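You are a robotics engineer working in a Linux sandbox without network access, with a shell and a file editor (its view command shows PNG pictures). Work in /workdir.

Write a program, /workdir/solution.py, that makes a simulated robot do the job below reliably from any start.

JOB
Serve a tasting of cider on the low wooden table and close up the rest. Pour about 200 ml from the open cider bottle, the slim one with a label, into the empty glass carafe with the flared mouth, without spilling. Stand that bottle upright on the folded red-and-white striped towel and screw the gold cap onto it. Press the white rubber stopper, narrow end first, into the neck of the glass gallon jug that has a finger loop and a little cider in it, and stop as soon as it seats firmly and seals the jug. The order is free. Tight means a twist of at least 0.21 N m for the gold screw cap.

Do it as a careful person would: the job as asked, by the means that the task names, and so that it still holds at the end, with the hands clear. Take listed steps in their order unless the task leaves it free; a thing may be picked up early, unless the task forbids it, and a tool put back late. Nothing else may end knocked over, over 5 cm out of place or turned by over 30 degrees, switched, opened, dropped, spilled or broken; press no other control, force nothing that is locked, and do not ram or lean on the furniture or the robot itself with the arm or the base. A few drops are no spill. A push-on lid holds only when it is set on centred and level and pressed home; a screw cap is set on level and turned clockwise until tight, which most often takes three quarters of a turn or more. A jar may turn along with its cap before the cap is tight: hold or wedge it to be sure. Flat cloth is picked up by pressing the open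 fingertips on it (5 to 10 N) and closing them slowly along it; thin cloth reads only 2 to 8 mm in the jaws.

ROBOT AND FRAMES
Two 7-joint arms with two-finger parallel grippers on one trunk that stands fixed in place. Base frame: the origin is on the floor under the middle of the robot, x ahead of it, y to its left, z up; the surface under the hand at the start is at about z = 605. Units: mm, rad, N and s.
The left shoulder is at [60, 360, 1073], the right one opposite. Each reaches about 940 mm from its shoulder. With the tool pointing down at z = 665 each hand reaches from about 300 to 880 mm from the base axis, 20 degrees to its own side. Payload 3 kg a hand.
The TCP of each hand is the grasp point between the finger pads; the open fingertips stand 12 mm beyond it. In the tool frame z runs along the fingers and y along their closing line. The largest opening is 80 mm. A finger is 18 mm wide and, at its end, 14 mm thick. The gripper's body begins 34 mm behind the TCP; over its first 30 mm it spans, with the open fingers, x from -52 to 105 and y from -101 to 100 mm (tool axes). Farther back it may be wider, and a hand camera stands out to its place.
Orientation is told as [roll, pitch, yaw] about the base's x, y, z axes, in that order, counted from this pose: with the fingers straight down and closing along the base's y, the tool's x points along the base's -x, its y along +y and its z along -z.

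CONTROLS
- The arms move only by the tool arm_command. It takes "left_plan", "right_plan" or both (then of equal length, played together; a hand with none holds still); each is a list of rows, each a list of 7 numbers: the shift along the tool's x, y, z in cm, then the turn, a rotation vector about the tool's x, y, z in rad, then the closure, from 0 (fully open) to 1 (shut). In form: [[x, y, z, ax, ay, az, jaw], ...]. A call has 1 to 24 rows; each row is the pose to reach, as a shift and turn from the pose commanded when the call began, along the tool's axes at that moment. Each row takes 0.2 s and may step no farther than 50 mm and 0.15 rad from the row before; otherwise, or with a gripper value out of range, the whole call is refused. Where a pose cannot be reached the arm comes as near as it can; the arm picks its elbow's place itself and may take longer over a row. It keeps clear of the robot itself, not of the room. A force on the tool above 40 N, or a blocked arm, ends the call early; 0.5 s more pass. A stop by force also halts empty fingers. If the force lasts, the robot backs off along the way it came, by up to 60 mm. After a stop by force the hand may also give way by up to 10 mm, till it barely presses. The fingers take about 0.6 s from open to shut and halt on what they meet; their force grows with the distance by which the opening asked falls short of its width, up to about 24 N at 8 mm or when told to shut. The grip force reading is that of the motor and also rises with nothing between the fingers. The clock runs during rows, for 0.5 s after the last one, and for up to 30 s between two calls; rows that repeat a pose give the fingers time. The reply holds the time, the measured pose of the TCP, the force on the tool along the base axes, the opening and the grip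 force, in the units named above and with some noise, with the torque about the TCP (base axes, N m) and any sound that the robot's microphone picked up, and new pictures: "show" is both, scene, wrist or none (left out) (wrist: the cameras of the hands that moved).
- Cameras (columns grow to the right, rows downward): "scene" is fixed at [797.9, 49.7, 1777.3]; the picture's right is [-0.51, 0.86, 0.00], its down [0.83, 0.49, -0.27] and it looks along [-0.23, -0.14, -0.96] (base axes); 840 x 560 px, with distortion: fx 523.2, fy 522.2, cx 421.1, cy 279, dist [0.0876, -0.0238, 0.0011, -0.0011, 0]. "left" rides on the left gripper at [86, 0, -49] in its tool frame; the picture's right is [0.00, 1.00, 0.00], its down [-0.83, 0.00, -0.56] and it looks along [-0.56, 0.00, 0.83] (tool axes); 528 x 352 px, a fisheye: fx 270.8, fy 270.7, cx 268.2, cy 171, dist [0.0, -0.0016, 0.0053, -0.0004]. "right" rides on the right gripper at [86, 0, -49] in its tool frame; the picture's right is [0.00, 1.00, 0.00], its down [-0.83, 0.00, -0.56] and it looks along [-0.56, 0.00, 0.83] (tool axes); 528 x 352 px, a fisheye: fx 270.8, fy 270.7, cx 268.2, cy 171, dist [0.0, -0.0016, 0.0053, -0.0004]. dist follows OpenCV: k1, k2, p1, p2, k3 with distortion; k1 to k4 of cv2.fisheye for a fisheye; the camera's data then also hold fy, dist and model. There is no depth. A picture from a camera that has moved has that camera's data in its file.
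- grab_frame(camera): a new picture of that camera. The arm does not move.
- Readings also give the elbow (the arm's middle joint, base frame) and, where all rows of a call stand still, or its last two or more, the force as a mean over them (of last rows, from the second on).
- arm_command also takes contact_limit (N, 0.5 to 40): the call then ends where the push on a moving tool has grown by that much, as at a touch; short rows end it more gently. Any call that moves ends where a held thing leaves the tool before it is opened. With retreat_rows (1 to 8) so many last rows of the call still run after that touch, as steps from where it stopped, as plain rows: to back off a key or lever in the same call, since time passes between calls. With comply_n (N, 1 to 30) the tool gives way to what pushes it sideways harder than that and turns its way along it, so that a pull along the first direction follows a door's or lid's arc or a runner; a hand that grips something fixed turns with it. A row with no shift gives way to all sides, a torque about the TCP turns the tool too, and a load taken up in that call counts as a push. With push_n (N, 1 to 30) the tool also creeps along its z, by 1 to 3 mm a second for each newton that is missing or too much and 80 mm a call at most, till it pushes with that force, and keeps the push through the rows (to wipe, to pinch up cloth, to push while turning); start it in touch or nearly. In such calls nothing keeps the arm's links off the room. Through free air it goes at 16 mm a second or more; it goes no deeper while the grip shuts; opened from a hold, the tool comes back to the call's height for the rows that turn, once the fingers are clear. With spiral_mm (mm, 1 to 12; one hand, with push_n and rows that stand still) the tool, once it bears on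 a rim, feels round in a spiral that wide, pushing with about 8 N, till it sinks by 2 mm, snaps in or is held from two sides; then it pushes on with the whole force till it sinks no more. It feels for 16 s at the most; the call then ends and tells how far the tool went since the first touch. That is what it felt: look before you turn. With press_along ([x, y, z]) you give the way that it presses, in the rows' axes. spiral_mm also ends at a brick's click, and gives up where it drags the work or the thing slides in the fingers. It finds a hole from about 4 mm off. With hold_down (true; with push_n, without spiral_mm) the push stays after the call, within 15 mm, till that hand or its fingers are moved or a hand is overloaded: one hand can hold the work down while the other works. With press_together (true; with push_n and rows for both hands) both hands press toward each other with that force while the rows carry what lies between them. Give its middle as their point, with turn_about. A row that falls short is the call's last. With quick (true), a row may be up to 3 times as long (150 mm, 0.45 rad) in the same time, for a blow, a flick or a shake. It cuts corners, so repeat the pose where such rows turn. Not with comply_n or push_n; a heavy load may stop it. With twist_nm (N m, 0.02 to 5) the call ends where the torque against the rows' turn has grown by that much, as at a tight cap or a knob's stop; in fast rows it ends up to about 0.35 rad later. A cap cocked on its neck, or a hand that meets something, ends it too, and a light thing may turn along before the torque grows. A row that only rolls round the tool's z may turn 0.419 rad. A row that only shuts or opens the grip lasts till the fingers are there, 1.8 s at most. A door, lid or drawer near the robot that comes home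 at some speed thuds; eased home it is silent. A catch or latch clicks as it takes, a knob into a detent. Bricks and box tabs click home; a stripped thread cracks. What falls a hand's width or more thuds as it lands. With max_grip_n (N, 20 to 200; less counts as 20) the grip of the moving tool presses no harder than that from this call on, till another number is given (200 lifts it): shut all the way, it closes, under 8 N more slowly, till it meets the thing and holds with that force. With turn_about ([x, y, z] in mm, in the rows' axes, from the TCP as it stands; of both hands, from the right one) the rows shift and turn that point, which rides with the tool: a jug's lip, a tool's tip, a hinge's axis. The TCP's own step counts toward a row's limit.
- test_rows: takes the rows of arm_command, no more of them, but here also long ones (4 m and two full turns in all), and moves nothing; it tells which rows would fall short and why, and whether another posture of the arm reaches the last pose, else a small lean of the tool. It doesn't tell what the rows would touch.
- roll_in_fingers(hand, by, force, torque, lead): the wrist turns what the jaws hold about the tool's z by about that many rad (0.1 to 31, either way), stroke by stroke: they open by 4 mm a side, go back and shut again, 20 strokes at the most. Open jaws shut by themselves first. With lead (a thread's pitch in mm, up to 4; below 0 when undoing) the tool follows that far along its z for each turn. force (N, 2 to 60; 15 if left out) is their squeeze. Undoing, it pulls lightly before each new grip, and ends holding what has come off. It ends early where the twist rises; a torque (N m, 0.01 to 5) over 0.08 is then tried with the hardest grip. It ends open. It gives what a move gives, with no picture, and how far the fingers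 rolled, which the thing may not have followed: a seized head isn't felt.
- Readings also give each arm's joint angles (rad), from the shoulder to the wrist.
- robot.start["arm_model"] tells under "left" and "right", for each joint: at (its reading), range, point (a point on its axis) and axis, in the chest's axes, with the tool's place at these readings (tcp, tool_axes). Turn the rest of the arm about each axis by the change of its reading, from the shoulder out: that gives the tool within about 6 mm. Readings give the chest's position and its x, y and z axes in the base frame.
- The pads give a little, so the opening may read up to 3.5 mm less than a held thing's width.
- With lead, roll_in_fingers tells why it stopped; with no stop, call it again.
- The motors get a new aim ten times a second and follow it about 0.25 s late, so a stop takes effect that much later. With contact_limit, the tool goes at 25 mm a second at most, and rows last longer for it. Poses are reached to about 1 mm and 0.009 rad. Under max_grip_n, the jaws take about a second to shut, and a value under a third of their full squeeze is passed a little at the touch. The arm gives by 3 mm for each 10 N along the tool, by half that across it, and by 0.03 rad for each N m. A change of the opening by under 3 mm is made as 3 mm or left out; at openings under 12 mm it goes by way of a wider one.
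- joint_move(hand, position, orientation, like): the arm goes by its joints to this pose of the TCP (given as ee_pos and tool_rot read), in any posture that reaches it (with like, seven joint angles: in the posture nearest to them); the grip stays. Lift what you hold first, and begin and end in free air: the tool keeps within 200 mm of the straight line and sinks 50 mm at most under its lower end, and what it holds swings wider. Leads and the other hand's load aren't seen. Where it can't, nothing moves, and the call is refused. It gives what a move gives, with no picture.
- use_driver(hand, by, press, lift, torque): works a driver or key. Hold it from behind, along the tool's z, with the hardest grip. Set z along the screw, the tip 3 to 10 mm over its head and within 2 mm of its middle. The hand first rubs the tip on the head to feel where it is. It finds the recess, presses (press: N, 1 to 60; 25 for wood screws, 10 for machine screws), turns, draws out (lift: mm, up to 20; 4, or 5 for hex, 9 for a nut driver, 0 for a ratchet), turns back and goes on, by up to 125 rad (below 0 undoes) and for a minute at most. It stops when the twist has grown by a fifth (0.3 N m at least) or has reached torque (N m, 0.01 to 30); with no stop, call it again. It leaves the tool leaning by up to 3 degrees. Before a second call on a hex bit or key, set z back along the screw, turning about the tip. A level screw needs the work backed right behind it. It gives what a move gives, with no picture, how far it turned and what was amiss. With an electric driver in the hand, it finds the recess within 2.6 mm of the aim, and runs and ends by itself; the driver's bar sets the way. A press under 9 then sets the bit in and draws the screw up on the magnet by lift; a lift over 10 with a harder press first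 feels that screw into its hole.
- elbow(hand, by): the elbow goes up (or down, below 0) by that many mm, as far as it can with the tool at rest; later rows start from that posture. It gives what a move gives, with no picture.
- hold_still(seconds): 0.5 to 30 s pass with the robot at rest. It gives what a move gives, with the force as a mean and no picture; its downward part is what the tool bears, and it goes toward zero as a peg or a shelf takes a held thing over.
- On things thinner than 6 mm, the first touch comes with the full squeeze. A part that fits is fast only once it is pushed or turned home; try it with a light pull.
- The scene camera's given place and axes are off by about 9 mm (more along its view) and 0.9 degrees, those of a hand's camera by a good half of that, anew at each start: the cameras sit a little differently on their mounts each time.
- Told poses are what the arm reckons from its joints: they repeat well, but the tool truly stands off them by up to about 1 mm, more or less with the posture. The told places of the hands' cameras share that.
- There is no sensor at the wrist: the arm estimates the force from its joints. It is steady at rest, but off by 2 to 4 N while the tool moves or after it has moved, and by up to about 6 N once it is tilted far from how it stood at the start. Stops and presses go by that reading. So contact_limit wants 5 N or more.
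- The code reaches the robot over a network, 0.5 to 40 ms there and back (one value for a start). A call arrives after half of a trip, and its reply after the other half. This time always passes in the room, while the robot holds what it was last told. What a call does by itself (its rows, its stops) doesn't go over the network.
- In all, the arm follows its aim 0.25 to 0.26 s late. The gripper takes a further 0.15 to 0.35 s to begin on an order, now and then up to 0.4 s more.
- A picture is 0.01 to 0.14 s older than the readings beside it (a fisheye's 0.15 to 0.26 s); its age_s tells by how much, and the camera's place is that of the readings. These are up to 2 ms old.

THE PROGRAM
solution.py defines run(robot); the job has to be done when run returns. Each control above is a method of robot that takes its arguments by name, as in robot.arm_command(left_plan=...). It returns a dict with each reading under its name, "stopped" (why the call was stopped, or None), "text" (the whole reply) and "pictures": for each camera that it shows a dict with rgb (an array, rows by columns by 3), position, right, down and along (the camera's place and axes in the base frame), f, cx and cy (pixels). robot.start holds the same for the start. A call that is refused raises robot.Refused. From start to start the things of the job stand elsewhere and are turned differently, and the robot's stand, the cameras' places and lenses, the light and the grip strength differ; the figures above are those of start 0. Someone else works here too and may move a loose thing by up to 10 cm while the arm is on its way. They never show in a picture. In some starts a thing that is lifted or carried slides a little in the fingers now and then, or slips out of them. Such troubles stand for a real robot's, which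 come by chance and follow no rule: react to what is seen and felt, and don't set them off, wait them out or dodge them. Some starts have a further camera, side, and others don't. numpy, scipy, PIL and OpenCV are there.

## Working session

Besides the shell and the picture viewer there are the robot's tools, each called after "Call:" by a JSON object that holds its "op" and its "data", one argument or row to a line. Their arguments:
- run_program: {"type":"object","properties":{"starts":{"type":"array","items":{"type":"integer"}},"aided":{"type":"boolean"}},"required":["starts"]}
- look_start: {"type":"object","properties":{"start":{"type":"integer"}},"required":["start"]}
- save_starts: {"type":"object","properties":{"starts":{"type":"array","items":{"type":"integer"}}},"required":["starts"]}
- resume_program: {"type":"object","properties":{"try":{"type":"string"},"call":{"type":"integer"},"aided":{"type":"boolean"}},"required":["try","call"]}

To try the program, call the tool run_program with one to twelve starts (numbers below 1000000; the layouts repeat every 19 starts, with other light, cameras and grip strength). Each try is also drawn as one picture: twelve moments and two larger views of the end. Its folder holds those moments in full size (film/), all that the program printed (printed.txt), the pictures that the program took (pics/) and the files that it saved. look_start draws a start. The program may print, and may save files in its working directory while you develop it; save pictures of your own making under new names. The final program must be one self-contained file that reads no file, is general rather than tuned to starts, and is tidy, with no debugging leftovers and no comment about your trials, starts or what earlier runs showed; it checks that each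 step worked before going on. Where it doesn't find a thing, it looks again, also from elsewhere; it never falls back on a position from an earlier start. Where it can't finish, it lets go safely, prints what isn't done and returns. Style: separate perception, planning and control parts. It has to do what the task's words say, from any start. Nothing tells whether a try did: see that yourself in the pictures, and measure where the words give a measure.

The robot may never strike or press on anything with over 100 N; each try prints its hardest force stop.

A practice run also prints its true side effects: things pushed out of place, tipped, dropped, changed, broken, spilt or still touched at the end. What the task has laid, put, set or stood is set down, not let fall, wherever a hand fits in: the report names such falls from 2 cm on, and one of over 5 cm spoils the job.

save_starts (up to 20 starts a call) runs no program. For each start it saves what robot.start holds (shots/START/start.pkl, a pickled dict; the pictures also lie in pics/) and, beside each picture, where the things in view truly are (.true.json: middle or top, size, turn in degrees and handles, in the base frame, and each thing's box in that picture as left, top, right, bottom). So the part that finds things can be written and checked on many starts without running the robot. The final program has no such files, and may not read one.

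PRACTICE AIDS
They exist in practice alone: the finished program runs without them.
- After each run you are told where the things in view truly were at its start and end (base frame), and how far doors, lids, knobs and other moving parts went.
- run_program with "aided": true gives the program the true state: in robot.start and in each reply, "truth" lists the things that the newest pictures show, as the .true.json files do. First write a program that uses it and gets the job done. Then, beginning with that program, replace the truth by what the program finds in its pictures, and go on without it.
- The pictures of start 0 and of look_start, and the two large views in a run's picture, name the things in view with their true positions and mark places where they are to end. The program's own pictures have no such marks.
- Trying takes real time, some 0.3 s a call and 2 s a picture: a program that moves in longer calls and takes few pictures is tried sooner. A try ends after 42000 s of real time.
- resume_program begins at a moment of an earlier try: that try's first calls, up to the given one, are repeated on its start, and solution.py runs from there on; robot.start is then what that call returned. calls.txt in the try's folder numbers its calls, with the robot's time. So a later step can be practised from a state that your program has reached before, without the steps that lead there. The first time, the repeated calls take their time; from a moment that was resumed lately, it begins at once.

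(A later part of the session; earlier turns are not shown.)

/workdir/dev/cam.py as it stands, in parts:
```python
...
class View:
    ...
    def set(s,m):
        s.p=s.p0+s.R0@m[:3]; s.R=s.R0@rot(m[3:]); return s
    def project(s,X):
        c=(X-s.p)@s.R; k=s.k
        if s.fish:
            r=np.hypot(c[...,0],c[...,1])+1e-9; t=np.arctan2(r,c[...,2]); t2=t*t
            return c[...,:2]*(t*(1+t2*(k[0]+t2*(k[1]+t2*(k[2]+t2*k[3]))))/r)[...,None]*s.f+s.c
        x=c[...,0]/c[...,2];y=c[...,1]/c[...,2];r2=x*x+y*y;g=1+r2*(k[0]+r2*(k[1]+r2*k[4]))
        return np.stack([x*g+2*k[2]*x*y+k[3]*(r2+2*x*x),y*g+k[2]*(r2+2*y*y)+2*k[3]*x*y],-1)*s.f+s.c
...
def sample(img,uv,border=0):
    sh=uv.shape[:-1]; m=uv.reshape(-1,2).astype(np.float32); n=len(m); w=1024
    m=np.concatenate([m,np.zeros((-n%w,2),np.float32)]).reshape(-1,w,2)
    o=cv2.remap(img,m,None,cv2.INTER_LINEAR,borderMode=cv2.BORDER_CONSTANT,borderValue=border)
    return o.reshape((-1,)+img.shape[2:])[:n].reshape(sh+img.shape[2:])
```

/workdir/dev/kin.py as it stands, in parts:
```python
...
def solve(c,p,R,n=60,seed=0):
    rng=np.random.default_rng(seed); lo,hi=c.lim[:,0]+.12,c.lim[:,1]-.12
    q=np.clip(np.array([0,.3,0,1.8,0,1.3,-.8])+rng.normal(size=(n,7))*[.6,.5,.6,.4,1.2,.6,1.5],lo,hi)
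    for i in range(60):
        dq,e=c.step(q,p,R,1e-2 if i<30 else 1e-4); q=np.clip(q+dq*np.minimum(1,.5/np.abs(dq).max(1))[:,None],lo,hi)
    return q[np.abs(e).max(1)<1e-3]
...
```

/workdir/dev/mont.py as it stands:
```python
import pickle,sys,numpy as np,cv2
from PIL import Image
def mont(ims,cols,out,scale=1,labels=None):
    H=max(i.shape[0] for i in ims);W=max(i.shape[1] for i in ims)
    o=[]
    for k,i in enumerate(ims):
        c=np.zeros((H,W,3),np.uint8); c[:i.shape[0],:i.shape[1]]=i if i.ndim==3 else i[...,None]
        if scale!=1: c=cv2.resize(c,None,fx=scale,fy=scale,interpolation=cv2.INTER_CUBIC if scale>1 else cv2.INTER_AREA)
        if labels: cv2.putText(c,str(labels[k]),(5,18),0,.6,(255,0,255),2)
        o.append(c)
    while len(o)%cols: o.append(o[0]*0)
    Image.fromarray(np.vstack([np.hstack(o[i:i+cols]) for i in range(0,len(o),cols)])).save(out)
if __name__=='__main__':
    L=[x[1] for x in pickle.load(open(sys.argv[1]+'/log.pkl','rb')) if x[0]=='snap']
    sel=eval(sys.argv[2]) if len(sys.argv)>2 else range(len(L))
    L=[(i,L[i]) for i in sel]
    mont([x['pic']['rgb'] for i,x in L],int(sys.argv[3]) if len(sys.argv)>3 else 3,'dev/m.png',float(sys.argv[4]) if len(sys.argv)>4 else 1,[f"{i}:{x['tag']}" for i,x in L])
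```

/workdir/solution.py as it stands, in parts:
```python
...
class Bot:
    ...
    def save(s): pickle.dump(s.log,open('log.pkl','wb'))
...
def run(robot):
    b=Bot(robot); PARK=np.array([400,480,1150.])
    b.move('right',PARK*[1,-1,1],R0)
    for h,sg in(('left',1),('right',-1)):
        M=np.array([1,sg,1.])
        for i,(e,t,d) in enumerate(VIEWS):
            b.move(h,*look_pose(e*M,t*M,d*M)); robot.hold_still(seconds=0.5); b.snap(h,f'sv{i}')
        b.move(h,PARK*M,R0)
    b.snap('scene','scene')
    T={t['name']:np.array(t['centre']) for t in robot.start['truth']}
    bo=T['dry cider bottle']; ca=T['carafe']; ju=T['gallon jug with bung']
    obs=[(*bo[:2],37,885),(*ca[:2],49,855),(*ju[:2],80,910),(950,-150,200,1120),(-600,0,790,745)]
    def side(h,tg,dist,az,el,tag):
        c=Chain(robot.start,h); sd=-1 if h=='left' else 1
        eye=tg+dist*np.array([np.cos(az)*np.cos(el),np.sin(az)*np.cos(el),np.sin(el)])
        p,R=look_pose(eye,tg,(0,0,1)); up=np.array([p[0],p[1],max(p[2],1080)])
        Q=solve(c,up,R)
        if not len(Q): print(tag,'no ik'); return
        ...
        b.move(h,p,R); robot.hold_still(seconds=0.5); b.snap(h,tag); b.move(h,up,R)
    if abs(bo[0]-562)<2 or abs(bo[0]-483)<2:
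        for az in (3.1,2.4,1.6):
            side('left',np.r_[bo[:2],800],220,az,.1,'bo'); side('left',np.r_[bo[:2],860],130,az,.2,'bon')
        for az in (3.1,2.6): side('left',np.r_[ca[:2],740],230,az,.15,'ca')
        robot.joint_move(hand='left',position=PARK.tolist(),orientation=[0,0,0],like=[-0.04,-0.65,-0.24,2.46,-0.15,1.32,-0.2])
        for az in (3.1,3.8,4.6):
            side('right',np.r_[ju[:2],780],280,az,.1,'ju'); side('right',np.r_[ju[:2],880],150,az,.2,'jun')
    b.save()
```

View /workdir/dev/m.png

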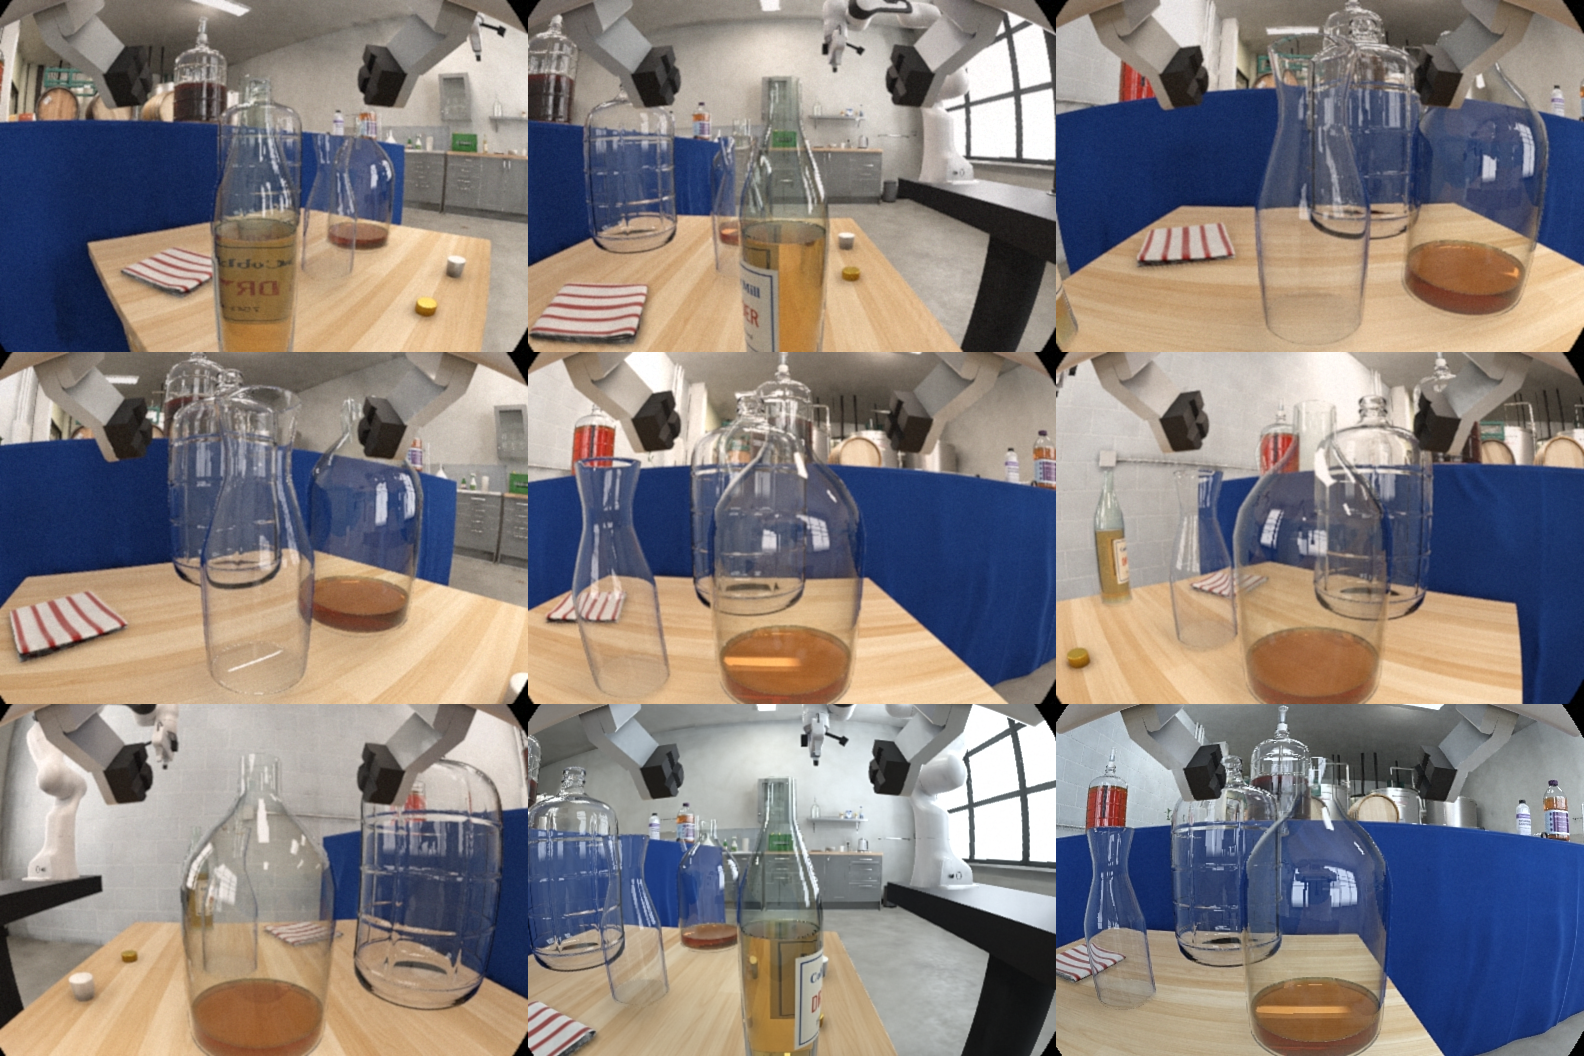

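View /workdir/dev/m2.png

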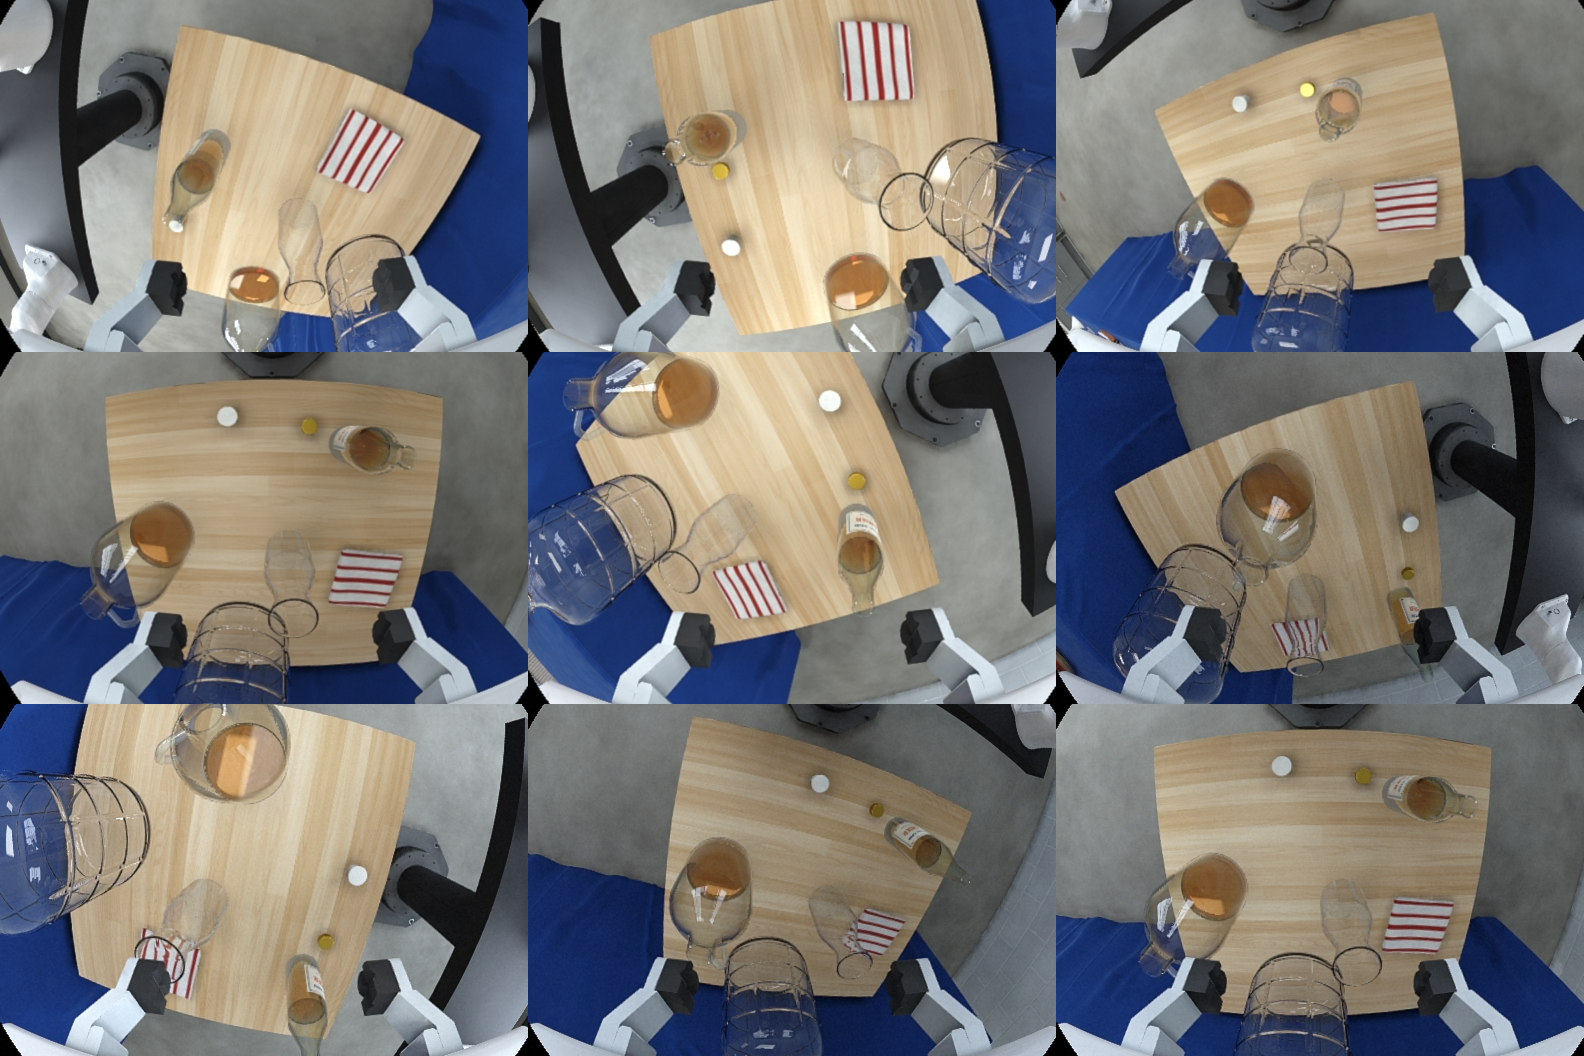

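```bash
cd /workdir && cat > dev/calib.py <<'E'
import sys; sys.path.insert(0,'dev')
from cam import *
TABLE=605.
def plane(step,box=(250,1100,-520,420)):
    x,y=np.meshgrid(np.arange(box[0],box[1],step),np.arange(box[2],box[3],step),indexing='ij')
    return np.stack([x,y,np.full(x.shape,TABLE)],-1).astype(np.float32)
def clear_mask(shape):
    m=np.zeros(shape[:2],np.uint8); m[3:-3,3:-3]=1
    H,W=shape[:2]
    for pts in ([(0,290),(60,305),(110,235),(175,240),(178,312),(125,330),(130,352),(0,352)],[(528,290),(470,305),(418,235),(350,240),(347,312),(400,330),(395,352),(528,352)]):
        cv2.fillPoly(m,[np.array(pts,np.int32)],0)
    yy,xx=np.mgrid[:H,:W]; m[np.hypot(xx-W/2,yy-H/2)>282]=0
    return m
def wood(rgb):
    f=cv2.GaussianBlur(rgb.astype(np.float32),(0,0),1.2)+4
    rg=np.log(f[...,0]/f[...,1]); rb=np.log(f[...,0]/f[...,2])
    ok=(rb>.2)&(rb<.9)&(rg>.03)&(rg<.33)
    return ok
def calibrate(views,verbose=False):
    G=plane(2.)
    masks=[cv2.erode((wood(v.rgb)&(clear_mask(v.rgb.shape)>0)).astype(np.uint8),np.ones((5,5),np.uint8)).astype(np.float32) for v in views]
    greys=[np.log(v.rgb.astype(np.float32).mean(2)+8) for v in views]
    m=np.zeros(6); scale=np.array([4,4,4,.007,.007,.007])
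    for sig in (3,3,2,2,1.2,1.2,1.2,1.2):
        I=[];Wt=[];J=[]
        for v,g,k in zip(views,greys,masks):
            v.set(m); uv=v.project(G); w=(sample(k,uv)>.99).astype(np.float32); a=sample(g,uv)
            def blur(s): return cv2.GaussianBlur(a*w,(0,0),s)/(cv2.GaussianBlur(w,(0,0),s)+1e-6)
            b=blur(sig)-blur(sig*4); gx,gy=np.gradient(b,2.)
            w=w*(cv2.GaussianBlur(w,(0,0),sig*2)>.93)
            b,gx,gy,w=[t[::2,::2].ravel() for t in(b,gx,gy,w)]
            d=G[::2,::2].reshape(-1,3)-v.p
            n=np.c_[gx,gy,-(gx*d[:,0]+gy*d[:,1])/d[:,2]]
            j=-np.c_[n@v.R,np.cross(d,n)@v.R]
            s=np.sqrt((w*b*b).sum()/w.sum())
            I.append(b/s);Wt.append(w);J.append(j/s)
        I,Wt,J=np.array(I),np.array(Wt),np.array(J)
        H=np.zeros((6,6));g=np.zeros(6);n=0;e=0
        for a in range(len(views)):
            for b in range(a):
                ok=Wt[a]*Wt[b]>0; r=(I[a]-I[b])[ok]; j=(J[a]-J[b])[ok]
                s=1.48*np.median(np.abs(r))+1e-6; w=1/(1+(r/s/1.5)**2)**2/s**2/50
                H+=j.T@(j*w[:,None]); g+=j.T@(w*r); n+=ok.sum(); e+=s*ok.sum()
        m=m-1.5*np.linalg.solve(H+np.diag(1/scale**2),g+m/scale**2)
        if verbose: print(sig,np.round(m*[1,1,1,1e3,1e3,1e3],2),n,round(e/n,3))
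    for v in views: v.set(m)
    return m,np.sqrt(np.diag(np.linalg.inv(H)))
def load(run):
    return [x[1] for x in pickle.load(open(f'runs/{run}/log.pkl','rb')) if x[0]=='snap']
if __name__=='__main__':
    np.set_printoptions(precision=2,suppress=True,linewidth=200)
    for run in sys.argv[1:]:
        L=load(run)
        for h in('left','right'):
            t=time.time()
            V=[View(x['pic']) for x in L if x['cam']==h and x['tag'].startswith('sv')]
            m,sd=calibrate(V,run==sys.argv[1] and h=='left'); print(run,h,m*[1,1,1,1e3,1e3,1e3],sd*[1,1,1,1e3,1e3,1e3],round(time.time()-t,1))
E
python3 dev/calib.py 003_start4 004_start4 003_start2 004_start2
```

```text
3 [-2.45  1.37  1.3   0.36  2.25  0.11] 176878 0.423
3 [-4.05  2.48  2.4   0.58  3.67  0.29] 176804 0.372
2 [-4.93  3.31  3.04  0.93  4.42  0.51] 192343 0.345
2 [-5.22  3.99  3.61  1.21  4.49  0.66] 192277 0.317
1.2 [-5.22  4.18  3.86  1.13  4.36  0.71] 205438 0.351
1.2 [-5.04  4.34  4.09  1.06  3.99  0.77] 205416 0.344
1.2 [-4.71  4.51  4.3   1.01  3.45  0.83] 205411 0.339
1.2 [-4.34  4.67  4.48  0.98  2.85  0.88] 205470 0.335
003_start4 left [-4.34  4.67  4.48  0.98  2.85  0.88] [0.29 0.28 0.16 0.41 0.4  0.2 ] 1.0
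003_start4 right [-1.21  4.47 -2.85  8.1   3.48 -0.2 ] [0.29 0.29 0.14 0.41 0.42 0.2 ] 1.0
004_start4 left [-4.33  4.68  4.45  0.96  2.89  1.02] [0.29 0.28 0.16 0.41 0.41 0.2 ] 0.9
004_start4 right [-1.15  4.81 -2.63  8.44  3.41 -0.32] [0.29 0.29 0.14 0.42 0.42 0.2 ] 1.0
003_start2 left [-6.01 -2.74 -1.2  -2.54  5.39 -0.27] [0.24 0.22 0.13 0.31 0.35 0.18] 1.0
003_start2 right [ 3.85 -0.44  3.48 -6.06 -2.01 -0.32] [0.32 0.33 0.19 0.49 0.47 0.28] 0.9
004_start2 left [-6.38 -2.98 -1.42 -2.71  5.85 -0.47] [0.23 0.22 0.13 0.31 0.34 0.18] 0.9
004_start2 right [ 3.83 -0.31  3.65 -5.84 -1.8  -0.9 ] [0.32 0.33 0.19 0.48 0.46 0.28] 0.9
```

```bash
cd /workdir && python3 - <<'E'
s=open('solution.py').read()
s=s[:s.index("    T={t['name']")]+"    b.save()\n"
open('solution.py','w').write(s)
E
```

```text
(no output)
```

Call:
{"op": "run_program", "data": {
  "starts": [0,1,3,5,6,7,8,9,10,11,12,13],
  "aided": true
}}

```text
start 0: the program ran to its end; ended at 42 s after 34 calls; force stops 0; side effects: none; picture: runs/005_start0/film.png
truly, at the start (base frame, mm): dry cider bottle middle [743.0, 27.0, 745.0], turned 164.0 degrees; carafe middle [627.0, -2.0, 730.0], turned 90.0 degrees; folded tea towel middle [810.0, 210.0, 613.0], turned -137.0 degrees; gallon jug with bung middle [466.0, -342.0, 757.0], turned 36.0 degrees
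truly, at the end (base frame, mm): dry cider bottle middle [743.0, 27.0, 745.0], turned 164.0 degrees; carafe middle [627.0, -2.0, 730.0], turned 90.0 degrees; folded tea towel middle [810.0, 210.0, 613.0], turned -137.0 degrees; gallon jug with bung middle [466.0, -342.0, 757.0], turned 36.0 degrees

start 1: the program ran to its end; ended at 43 s after 34 calls; force stops 0; side effects: none; picture: runs/005_start1/film.png
truly, at the start (base frame, mm): dry cider bottle middle [569.0, -49.0, 745.0], turned -141.0 degrees; carafe middle [734.0, -54.0, 730.0], turned -167.0 degrees; folded tea towel middle [737.0, 258.0, 613.0], turned 96.0 degrees; gallon jug with bung middle [441.0, -334.0, 757.0], turned 56.0 degrees
truly, at the end (base frame, mm): dry cider bottle middle [569.0, -49.0, 745.0], turned -141.0 degrees; carafe middle [734.0, -54.0, 730.0], turned -167.0 degrees; folded tea towel middle [737.0, 258.0, 613.0], turned 96.0 degrees; gallon jug with bung middle [441.0, -334.0, 757.0], turned 56.0 degrees

start 3: the program ran to its end; ended at 43 s after 34 calls; force stops 0; side effects: none; picture: runs/005_start3/film.png
truly, at the start (base frame, mm): dry cider bottle middle [610.0, 247.0, 745.0], turned -122.0 degrees; carafe middle [637.0, -90.0, 730.0], turned 177.0 degrees; folded tea towel middle [836.0, 193.0, 613.0], turned 57.0 degrees; gallon jug with bung middle [648.0, -347.0, 757.0], turned 166.0 degrees
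truly, at the end (base frame, mm): dry cider bottle middle [610.0, 247.0, 745.0], turned -122.0 degrees; carafe middle [637.0, -90.0, 730.0], turned 177.0 degrees; folded tea towel middle [836.0, 193.0, 613.0], turned 57.0 degrees; gallon jug with bung middle [648.0, -347.0, 757.0], turned 166.0 degrees

start 5: the program ran to its end; ended at 44 s after 34 calls; force stops 0; side effects: none; picture: runs/005_start5/film.png
truly, at the start (base frame, mm): dry cider bottle middle [370.0, 182.0, 745.0], turned 143.0 degrees; carafe middle [669.0, 16.0, 730.0], turned 153.0 degrees; folded tea towel middle [815.0, 231.0, 613.0], turned -107.0 degrees; gallon jug with bung middle [393.0, -252.0, 757.0], turned 42.0 degrees
truly, at the end (base frame, mm): dry cider bottle middle [370.0, 182.0, 745.0], turned 143.0 degrees; carafe middle [669.0, 16.0, 730.0], turned 153.0 degrees; folded tea towel middle [815.0, 231.0, 613.0], turned -107.0 degrees; gallon jug with bung middle [393.0, -252.0, 757.0], turned 42.0 degrees

start 6: the program ran to its end; ended at 44 s after 34 calls; force stops 0; side effects: none; picture: runs/005_start6/film.png
truly, at the start (base frame, mm): dry cider bottle middle [522.0, -32.0, 745.0], turned 92.0 degrees; carafe middle [564.0, -144.0, 730.0], turned -74.0 degrees; folded tea towel middle [595.0, 116.0, 613.0], turned 173.0 degrees; gallon jug with bung middle [549.0, -337.0, 757.0], turned -170.0 degrees
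truly, at the end (base frame, mm): dry cider bottle middle [522.0, -32.0, 745.0], turned 92.0 degrees; carafe middle [564.0, -144.0, 730.0], turned -74.0 degrees; folded tea towel middle [595.0, 116.0, 613.0], turned 173.0 degrees; gallon jug with bung middle [549.0, -337.0, 757.0], turned -170.0 degrees

start 7: the program ran to its end; ended at 43 s after 34 calls; force stops 0; side effects: none; picture: runs/005_start7/film.png
truly, at the start (base frame, mm): dry cider bottle middle [528.0, 143.0, 745.0], turned -116.0 degrees; carafe middle [544.0, 9.0, 730.0], turned 29.0 degrees; folded tea towel middle [808.0, 183.0, 613.0], turned 18.0 degrees; gallon jug with bung middle [399.0, -299.0, 757.0], turned -69.0 degrees
truly, at the end (base frame, mm): dry cider bottle middle [528.0, 143.0, 745.0], turned -116.0 degrees; carafe middle [544.0, 9.0, 730.0], turned 29.0 degrees; folded tea towel middle [808.0, 183.0, 613.0], turned 18.0 degrees; gallon jug with bung middle [399.0, -299.0, 757.0], turned -69.0 degrees

start 8: the program ran to its end; ended at 44 s after 34 calls; force stops 0; side effects: none; picture: runs/005_start8/film.png
truly, at the start (base frame, mm): dry cider bottle middle [524.0, 179.0, 745.0], turned 33.0 degrees; carafe middle [654.0, -63.0, 730.0], turned 6.0 degrees; folded tea towel middle [775.0, 272.0, 613.0], turned 170.0 degrees; gallon jug with bung middle [719.0, -329.0, 757.0], turned -4.0 degrees
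truly, at the end (base frame, mm): dry cider bottle middle [524.0, 179.0, 745.0], turned 33.0 degrees; carafe middle [654.0, -63.0, 730.0], turned 6.0 degrees; folded tea towel middle [775.0, 272.0, 613.0], turned 170.0 degrees; gallon jug with bung middle [719.0, -329.0, 757.0], turned -4.0 degrees

start 9: the program ran to its end; ended at 44 s after 34 calls; force stops 0; side effects: none; picture: runs/005_start9/film.png
truly, at the start (base frame, mm): dry cider bottle middle [406.0, 62.0, 745.0], turned 168.0 degrees; carafe middle [655.0, -104.0, 730.0], turned -38.0 degrees; folded tea towel middle [778.0, 193.0, 613.0], turned -170.0 degrees; gallon jug with bung middle [620.0, -404.0, 757.0], turned 75.0 degrees
truly, at the end (base frame, mm): dry cider bottle middle [406.0, 62.0, 745.0], turned 168.0 degrees; carafe middle [655.0, -104.0, 730.0], turned -38.0 degrees; folded tea towel middle [778.0, 193.0, 613.0], turned -170.0 degrees; gallon jug with bung middle [620.0, -404.0, 757.0], turned 75.0 degrees

start 10: the program ran to its end; ended at 46 s after 34 calls; force stops 0; side effects: none; picture: runs/005_start10/film.png
truly, at the start (base frame, mm): dry cider bottle middle [468.0, 199.0, 745.0], turned -60.0 degrees; carafe middle [572.0, 57.0, 730.0], turned 96.0 degrees; folded tea towel middle [786.0, 260.0, 613.0], turned 78.0 degrees; gallon jug with bung middle [614.0, -291.0, 757.0], turned -117.0 degrees
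truly, at the end (base frame, mm): dry cider bottle middle [468.0, 199.0, 745.0], turned -60.0 degrees; carafe middle [572.0, 57.0, 730.0], turned 96.0 degrees; folded tea towel middle [786.0, 260.0, 613.0], turned 78.0 degrees; gallon jug with bung middle [614.0, -291.0, 757.0], turned -117.0 degrees

start 11: the program ran to its end; ended at 42 s after 34 calls; force stops 0; side effects: none; picture: runs/005_start11/film.png
truly, at the start (base frame, mm): dry cider bottle middle [436.0, 132.0, 745.0], turned -92.0 degrees; carafe middle [557.0, -63.0, 730.0], turned 8.0 degrees; folded tea towel middle [715.0, 235.0, 613.0], turned 143.0 degrees; gallon jug with bung middle [503.0, -257.0, 757.0], turned -177.0 degrees
truly, at the end (base frame, mm): dry cider bottle middle [436.0, 132.0, 745.0], turned -92.0 degrees; carafe middle [557.0, -63.0, 730.0], turned 8.0 degrees; folded tea towel middle [715.0, 235.0, 613.0], turned 143.0 degrees; gallon jug with bung middle [503.0, -257.0, 757.0], turned -177.0 degrees

start 12: the program ran to its end; ended at 41 s after 34 calls; force stops 0; side effects: none; picture: runs/005_start12/film.png
truly, at the start (base frame, mm): dry cider bottle middle [600.0, 53.0, 745.0], turned -27.0 degrees; carafe middle [726.0, -8.0, 730.0], turned 99.0 degrees; folded tea towel middle [765.0, 173.0, 613.0], turned -85.0 degrees; gallon jug with bung middle [666.0, -247.0, 757.0], turned 69.0 degrees
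truly, at the end (base frame, mm): dry cider bottle middle [600.0, 53.0, 745.0], turned -27.0 degrees; carafe middle [726.0, -8.0, 730.0], turned 99.0 degrees; folded tea towel middle [765.0, 173.0, 613.0], turned -85.0 degrees; gallon jug with bung middle [666.0, -247.0, 757.0], turned 69.0 degrees

start 13: the program ran to its end; ended at 47 s after 34 calls; force stops 0; side effects: none; picture: runs/005_start13/film.png
truly, at the start (base frame, mm): dry cider bottle middle [419.0, 205.0, 745.0], turned 73.0 degrees; carafe middle [578.0, 87.0, 730.0], turned 25.0 degrees; folded tea towel middle [702.0, 287.0, 613.0], turned -39.0 degrees; gallon jug with bung middle [547.0, -111.0, 757.0], turned -20.0 degrees
truly, at the end (base frame, mm): dry cider bottle middle [419.0, 205.0, 745.0], turned 73.0 degrees; carafe middle [578.0, 87.0, 730.0], turned 25.0 degrees; folded tea towel middle [702.0, 287.0, 613.0], turned -39.0 degrees; gallon jug with bung middle [547.0, -111.0, 757.0], turned -20.0 degrees
```

Call:
{"op": "run_program", "data": {
  "starts": [14,15,16,17,18],
  "aided": true
}}

```text
start 14: the program ran to its end; ended at 44 s after 34 calls; force stops 0; side effects: none; picture: runs/006_start14/film.png
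truly, at the start (base frame, mm): dry cider bottle middle [429.0, 114.0, 745.0], turned -138.0 degrees; carafe middle [724.0, -47.0, 730.0], turned 137.0 degrees; folded tea towel middle [662.0, 164.0, 613.0], turned 176.0 degrees; gallon jug with bung middle [550.0, -264.0, 757.0], turned 84.0 degrees
truly, at the end (base frame, mm): dry cider bottle middle [429.0, 114.0, 745.0], turned -138.0 degrees; carafe middle [724.0, -47.0, 730.0], turned 137.0 degrees; folded tea towel middle [662.0, 164.0, 613.0], turned 176.0 degrees; gallon jug with bung middle [550.0, -264.0, 757.0], turned 84.0 degrees

start 15: the program ran to its end; ended at 42 s after 34 calls; force stops 0; side effects: none; picture: runs/006_start15/film.png
truly, at the start (base frame, mm): dry cider bottle middle [583.0, 283.0, 745.0], turned -61.0 degrees; carafe middle [601.0, -10.0, 730.0], turned 4.0 degrees; folded tea towel middle [808.0, 172.0, 613.0], turned -35.0 degrees; gallon jug with bung middle [497.0, -324.0, 757.0], turned -104.0 degrees
truly, at the end (base frame, mm): dry cider bottle middle [583.0, 283.0, 745.0], turned -61.0 degrees; carafe middle [601.0, -10.0, 730.0], turned 4.0 degrees; folded tea towel middle [808.0, 172.0, 613.0], turned -35.0 degrees; gallon jug with bung middle [497.0, -324.0, 757.0], turned -104.0 degrees

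start 16: the program ran to its end; ended at 42 s after 34 calls; force stops 0; side effects: none; picture: runs/006_start16/film.png
truly, at the start (base frame, mm): dry cider bottle middle [573.0, 240.0, 745.0], turned 146.0 degrees; carafe middle [566.0, -33.0, 730.0], turned -166.0 degrees; folded tea towel middle [754.0, 259.0, 613.0], turned -105.0 degrees; gallon jug with bung middle [656.0, -215.0, 757.0], turned 163.0 degrees
truly, at the end (base frame, mm): dry cider bottle middle [573.0, 240.0, 745.0], turned 146.0 degrees; carafe middle [566.0, -33.0, 730.0], turned -166.0 degrees; folded tea towel middle [754.0, 259.0, 613.0], turned -105.0 degrees; gallon jug with bung middle [656.0, -215.0, 757.0], turned 163.0 degrees

start 17: the program ran to its end; ended at 44 s after 34 calls; force stops 0; side effects: none; picture: runs/006_start17/film.png
truly, at the start (base frame, mm): dry cider bottle middle [352.0, 158.0, 745.0], turned -62.0 degrees; carafe middle [512.0, 45.0, 730.0], turned -144.0 degrees; folded tea towel middle [712.0, 236.0, 613.0], turned 88.0 degrees; gallon jug with bung middle [558.0, -287.0, 757.0], turned -65.0 degrees
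truly, at the end (base frame, mm): dry cider bottle middle [352.0, 158.0, 745.0], turned -62.0 degrees; carafe middle [512.0, 45.0, 730.0], turned -144.0 degrees; folded tea towel middle [712.0, 236.0, 613.0], turned 88.0 degrees; gallon jug with bung middle [558.0, -287.0, 757.0], turned -65.0 degrees

start 18: the program ran to its end; ended at 43 s after 34 calls; force stops 0; side effects: none; picture: runs/006_start18/film.png
truly, at the start (base frame, mm): dry cider bottle middle [560.0, 209.0, 745.0], turned -3.0 degrees; carafe middle [627.0, 10.0, 730.0], turned 13.0 degrees; folded tea towel middle [762.0, 210.0, 613.0], turned 133.0 degrees; gallon jug with bung middle [626.0, -306.0, 757.0], turned 130.0 degrees
truly, at the end (base frame, mm): dry cider bottle middle [560.0, 209.0, 745.0], turned -3.0 degrees; carafe middle [627.0, 10.0, 730.0], turned 13.0 degrees; folded tea towel middle [762.0, 210.0, 613.0], turned 133.0 degrees; gallon jug with bung middle [626.0, -306.0, 757.0], turned 130.0 degrees
```

```bash
cd /workdir && python3 - <<'E'
s=open('dev/calib.py').read()
a=s.index("def calibrate"); b=s.index("def load")
s=s[:a]+'''def calibrate(views,verbose=False,sched=(3,3,2,2,1.2,1.2,1.2,1.2,1.2)):
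    G=plane(2.)
    masks=[cv2.erode((wood(v.rgb)&(clear_mask(v.rgb.shape)>0)).astype(np.uint8),np.ones((5,5),np.uint8)).astype(np.float32) for v in views]
    greys=[np.log(v.rgb.astype(np.float32).mean(2)+8) for v in views]
    m=np.zeros(6); scale=np.array([4,4,4,.007,.007,.007])
    for sig in sched:
        I=[];Wt=[];Gr=[];D=[]
        for v,g,k in zip(views,greys,masks):
            v.set(m); uv=v.project(G); w=(sample(k,uv)>.99).astype(np.float32); a=sample(g,uv)
            def blur(s): return cv2.GaussianBlur(a*w,(0,0),s)/(cv2.GaussianBlur(w,(0,0),s)+1e-6)
            b=blur(sig)-blur(sig*4); gx,gy=np.gradient(b,2.)
            w=w*(cv2.GaussianBlur(w,(0,0),sig*2)>.93)
            b,gx,gy,w=[t[::2,::2].ravel() for t in(b,gx,gy,w)]
            d=G[::2,::2].reshape(-1,3)-v.p
            sh=[]
            for ax in(0,1):
                n=np.zeros_like(d); n[:,ax]=1; n[:,2]=-d[:,ax]/d[:,2]; sh.append(-np.c_[n@v.R,np.cross(d,n)@v.R])
            s=np.sqrt((w*b*b).sum()/w.sum())
            I.append(b/s);Wt.append(w);Gr.append(np.c_[gx,gy]/s);D.append(np.stack(sh,1))
        H=np.zeros((6,6));g=np.zeros(6);n=0;e=0
        for a in range(len(views)):
            for b in range(a):
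                ok=Wt[a]*Wt[b]>0; r=(I[a]-I[b])[ok]; dd=(D[a]-D[b])[ok]
                ja,jb=[np.einsum('ni,nij->nj',Gr[k][ok],dd) for k in(a,b)]
                s=1.48*np.median(np.abs(r))+1e-6; u=(r/s/2)**2; w=1/(1+u)**2/s**2/20
                H+=ja.T@(jb*(w*.6)[:,None]); g+=(ja+jb).T@(w*r)/2; n+=ok.sum(); e+=s*ok.sum()
        H=(H+H.T)/2
        m=m-np.linalg.solve(H+np.diag(1/scale**2),g+m/scale**2)
        if verbose: print(sig,np.round(m*[1,1,1,1e3,1e3,1e3],2),n,round(e/n,3))
    for v in views: v.set(m)
    return m,np.sqrt(np.diag(np.linalg.inv(H)))
'''+s[b:]
s=s.replace("if __name__","RUNS={s:(f'004_start{s}' if s in(2,4) else f'005_start{s}' if s<14 else f'006_start{s}') for s in range(19)}\nif __name__")
open('dev/calib.py','w').write(s)
E
python3 dev/calib.py 003_start4 004_start4 003_start2 004_start2
cat > dev/t4.py <<'E'
from calib import *
np.set_printoptions(precision=2,suppress=True,linewidth=200)
out={};ims={}
for s,run in RUNS.items():
    L=load(run)
    for h in('left','right'):
        S=[x for x in L if x['cam']==h and x['tag'].startswith('sv')]
        V=[View(x['pic']) for x in S]; m,sd=calibrate(V); out[s,h]=m
        x,y=np.meshgrid(np.arange(-30,30,.25),np.arange(-70,70,.25),indexing='ij'); P=np.stack([x,y,x*0],-1)
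        for name,mm in(('cal',m),('raw',m*0)):
            v=View(dict(S[0]['pic'],position=[85.8,0,-47.6],right=CAMR[:,0],down=CAMR[:,1],along=CAMR[:,2]),mm)
            ims[s,h,name]=np.mean([sample(w.rgb.astype(np.float32).mean(2),v.project(P)) for w in V],0)
pickle.dump((out,ims),open('dev/cal.pkl','wb'))
E
python3 dev/t4.py
cat > dev/t5.py <<'E'
from calib import *
from mont import mont
np.set_printoptions(precision=2,suppress=True,linewidth=200)
out,ims=pickle.load(open('dev/cal.pkl','rb'))
def g(im):
    a=cv2.GaussianBlur(np.log(im+8),(0,0),1.5); return np.hypot(*np.gradient(a)).astype(np.float32)
for h in('left','right'):
  for name in('raw','cal'):
    ref=g(ims[0,h,name]); res=[]
    for s in range(19):
        a=g(ims[s,h,name]); r=[]
        for sl in(slice(70,150),slice(410,490)):
            c=cv2.matchTemplate(a[30:210,sl.start-45:sl.stop+45],ref[75:165,sl],cv2.TM_CCOEFF_NORMED); i=np.unravel_index(c.argmax(),c.shape); r+=[(i[0]-45)/4,(i[1]-45)/4]
        res.append(r)
    res=np.array(res); print(h,name,res.std(0),np.abs(res-res.mean(0)).max(0))
mont([np.mean([ims[s,h,n] for s in range(19)],0).astype(np.uint8) for h in('left','right') for n in('raw','cal')],2,'dev/m.png')
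print(np.std(list(out.values()),0)*[1,1,1,1e3,1e3,1e3],np.mean(list(out.values()),0)*[1,1,1,1e3,1e3,1e3])
E
python3 dev/t5.py
```

```text
3 [-6.99  6.68  0.3   2.67  3.49 18.68] 176878 0.423
3 [-0.36  5.25 12.48  2.78 -2.61  0.23] 178650 0.325
2 [-2.23  5.75  6.29  1.91 -1.03  4.  ] 185351 0.291
2 [-1.49  5.52  7.6   1.69 -1.84  2.2 ] 191111 0.274
1.2 [-1.33  5.04  6.98  0.8  -2.05  1.67] 203525 0.322
1.2 [-1.23  5.08  7.7   0.94 -2.21  1.15] 204126 0.322
1.2 [-1.3   4.99  7.34  0.76 -2.11  1.49] 203580 0.321
1.2 [-1.24  5.01  7.68  0.83 -2.21  1.3 ] 203888 0.322
1.2 [-1.3   4.98  7.4   0.75 -2.12  1.49] 203638 0.322
003_start4 left [-1.3   4.98  7.4   0.75 -2.12  1.49] [0.4  0.44 1.14 0.66 0.61 0.98] 1.4
003_start4 right [ -1.91   3.84   9.14  10.55   6.36 -10.7 ] [0.36 0.36 1.2  0.56 0.57 0.96] 1.3
004_start4 left [-1.43  4.97  7.69  0.73 -1.82  2.52] [0.4  0.44 1.16 0.68 0.6  0.99] 1.3
004_start4 right [ -2.2    4.13   6.65  10.38   6.87 -11.8 ] [0.38 0.36 1.31 0.58 0.59 0.93] 1.3
003_start2 left [-5.39 -3.31 -1.82 -2.93  3.81  3.47] [0.26 0.23 0.84 0.34 0.39 0.56] 1.3
003_start2 right [  4.34  -8.55  20.27  -1.34 -18.6   37.8 ] [1.   0.98 2.61 1.64 1.56 1.09] 1.2
004_start2 left [-5.61 -3.52 -1.89 -3.15  4.04  2.73] [0.26 0.23 0.89 0.34 0.39 0.58] 1.2
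004_start2 right [ -71.71   86.17  -91.71  233.05 -549.69  121.67] [ 5.1   7.32   nan 12.85  4.98 16.43] 1.1/workdir/dev/calib.py:49: RuntimeWarning: invalid value encountered in sqrt
  return m,np.sqrt(np.diag(np.linalg.inv(H)))
/workdir/dev/calib.py:36: RuntimeWarning: invalid value encountered in scalar divide
  s=np.sqrt((w*b*b).sum()/w.sum())
numpy/_core/fromnumeric.py:3860: RuntimeWarning: Mean of empty slice.
  return _methods._mean(a, axis=axis, dtype=dtype,
numpy/_core/_methods.py:144: RuntimeWarning: invalid value encountered in divide
  ret = ret.dtype.type(ret / rcount)
Traceback (most recent call last):
  File "/workdir/dev/t4.py", line 8, in <module>
    V=[View(x['pic']) for x in S]; m,sd=calibrate(V); out[s,h]=m
                                        ~~~~~~~~~^^^
  File "/workdir/dev/calib.py", line 49, in calibrate
    return m,np.sqrt(np.diag(np.linalg.inv(H)))
                             ~~~~~~~~~~~~~^^^
numpy.linalg.LinAlgError: Singular matrix
Traceback (most recent call last):
  File "/workdir/dev/t5.py", line 4, in <module>
    out,ims=pickle.load(open('dev/cal.pkl','rb'))
                        ~~~~^^^^^^^^^^^^^^^^^^^^
FileNotFoundError: [Errno 2] No such file or directory: 'dev/cal.pkl'
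```

View /workdir/dev/m.png

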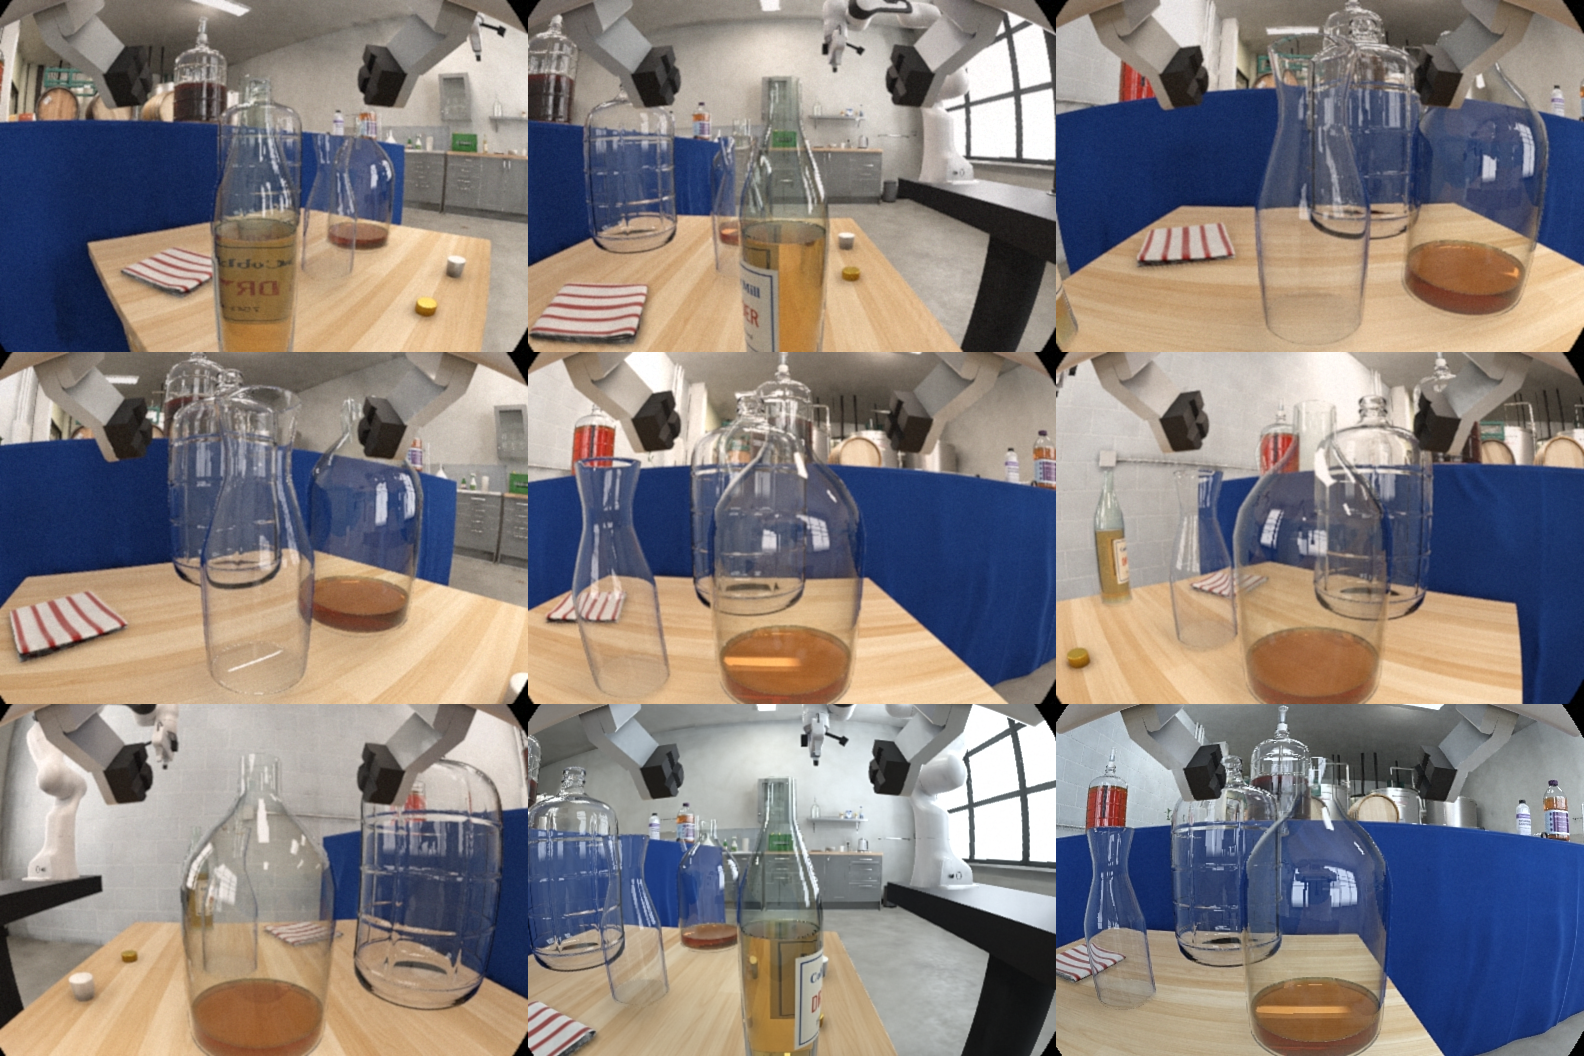

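```bash
cd /workdir && cat > dev/t6.py <<'E'
from calib import *
from mont import mont
ims=[]
for s,h in((2,'left'),(5,'right'),(11,'left')):
    L=load(RUNS[s]); S=[x['pic']['rgb'] for x in L if x['cam']==h and x['tag'].startswith('sv')]
    im=np.median(S,0); im=(255*(im/255)**.7).astype(np.uint8)
    ims+=[im[232:352,80:210],im[232:352,325:455]]
mont([ims[i] for i in(0,2,4,1,3,5)],3,'dev/m.png',4)
E
python3 dev/t6.py
```

```text
(no output)
```

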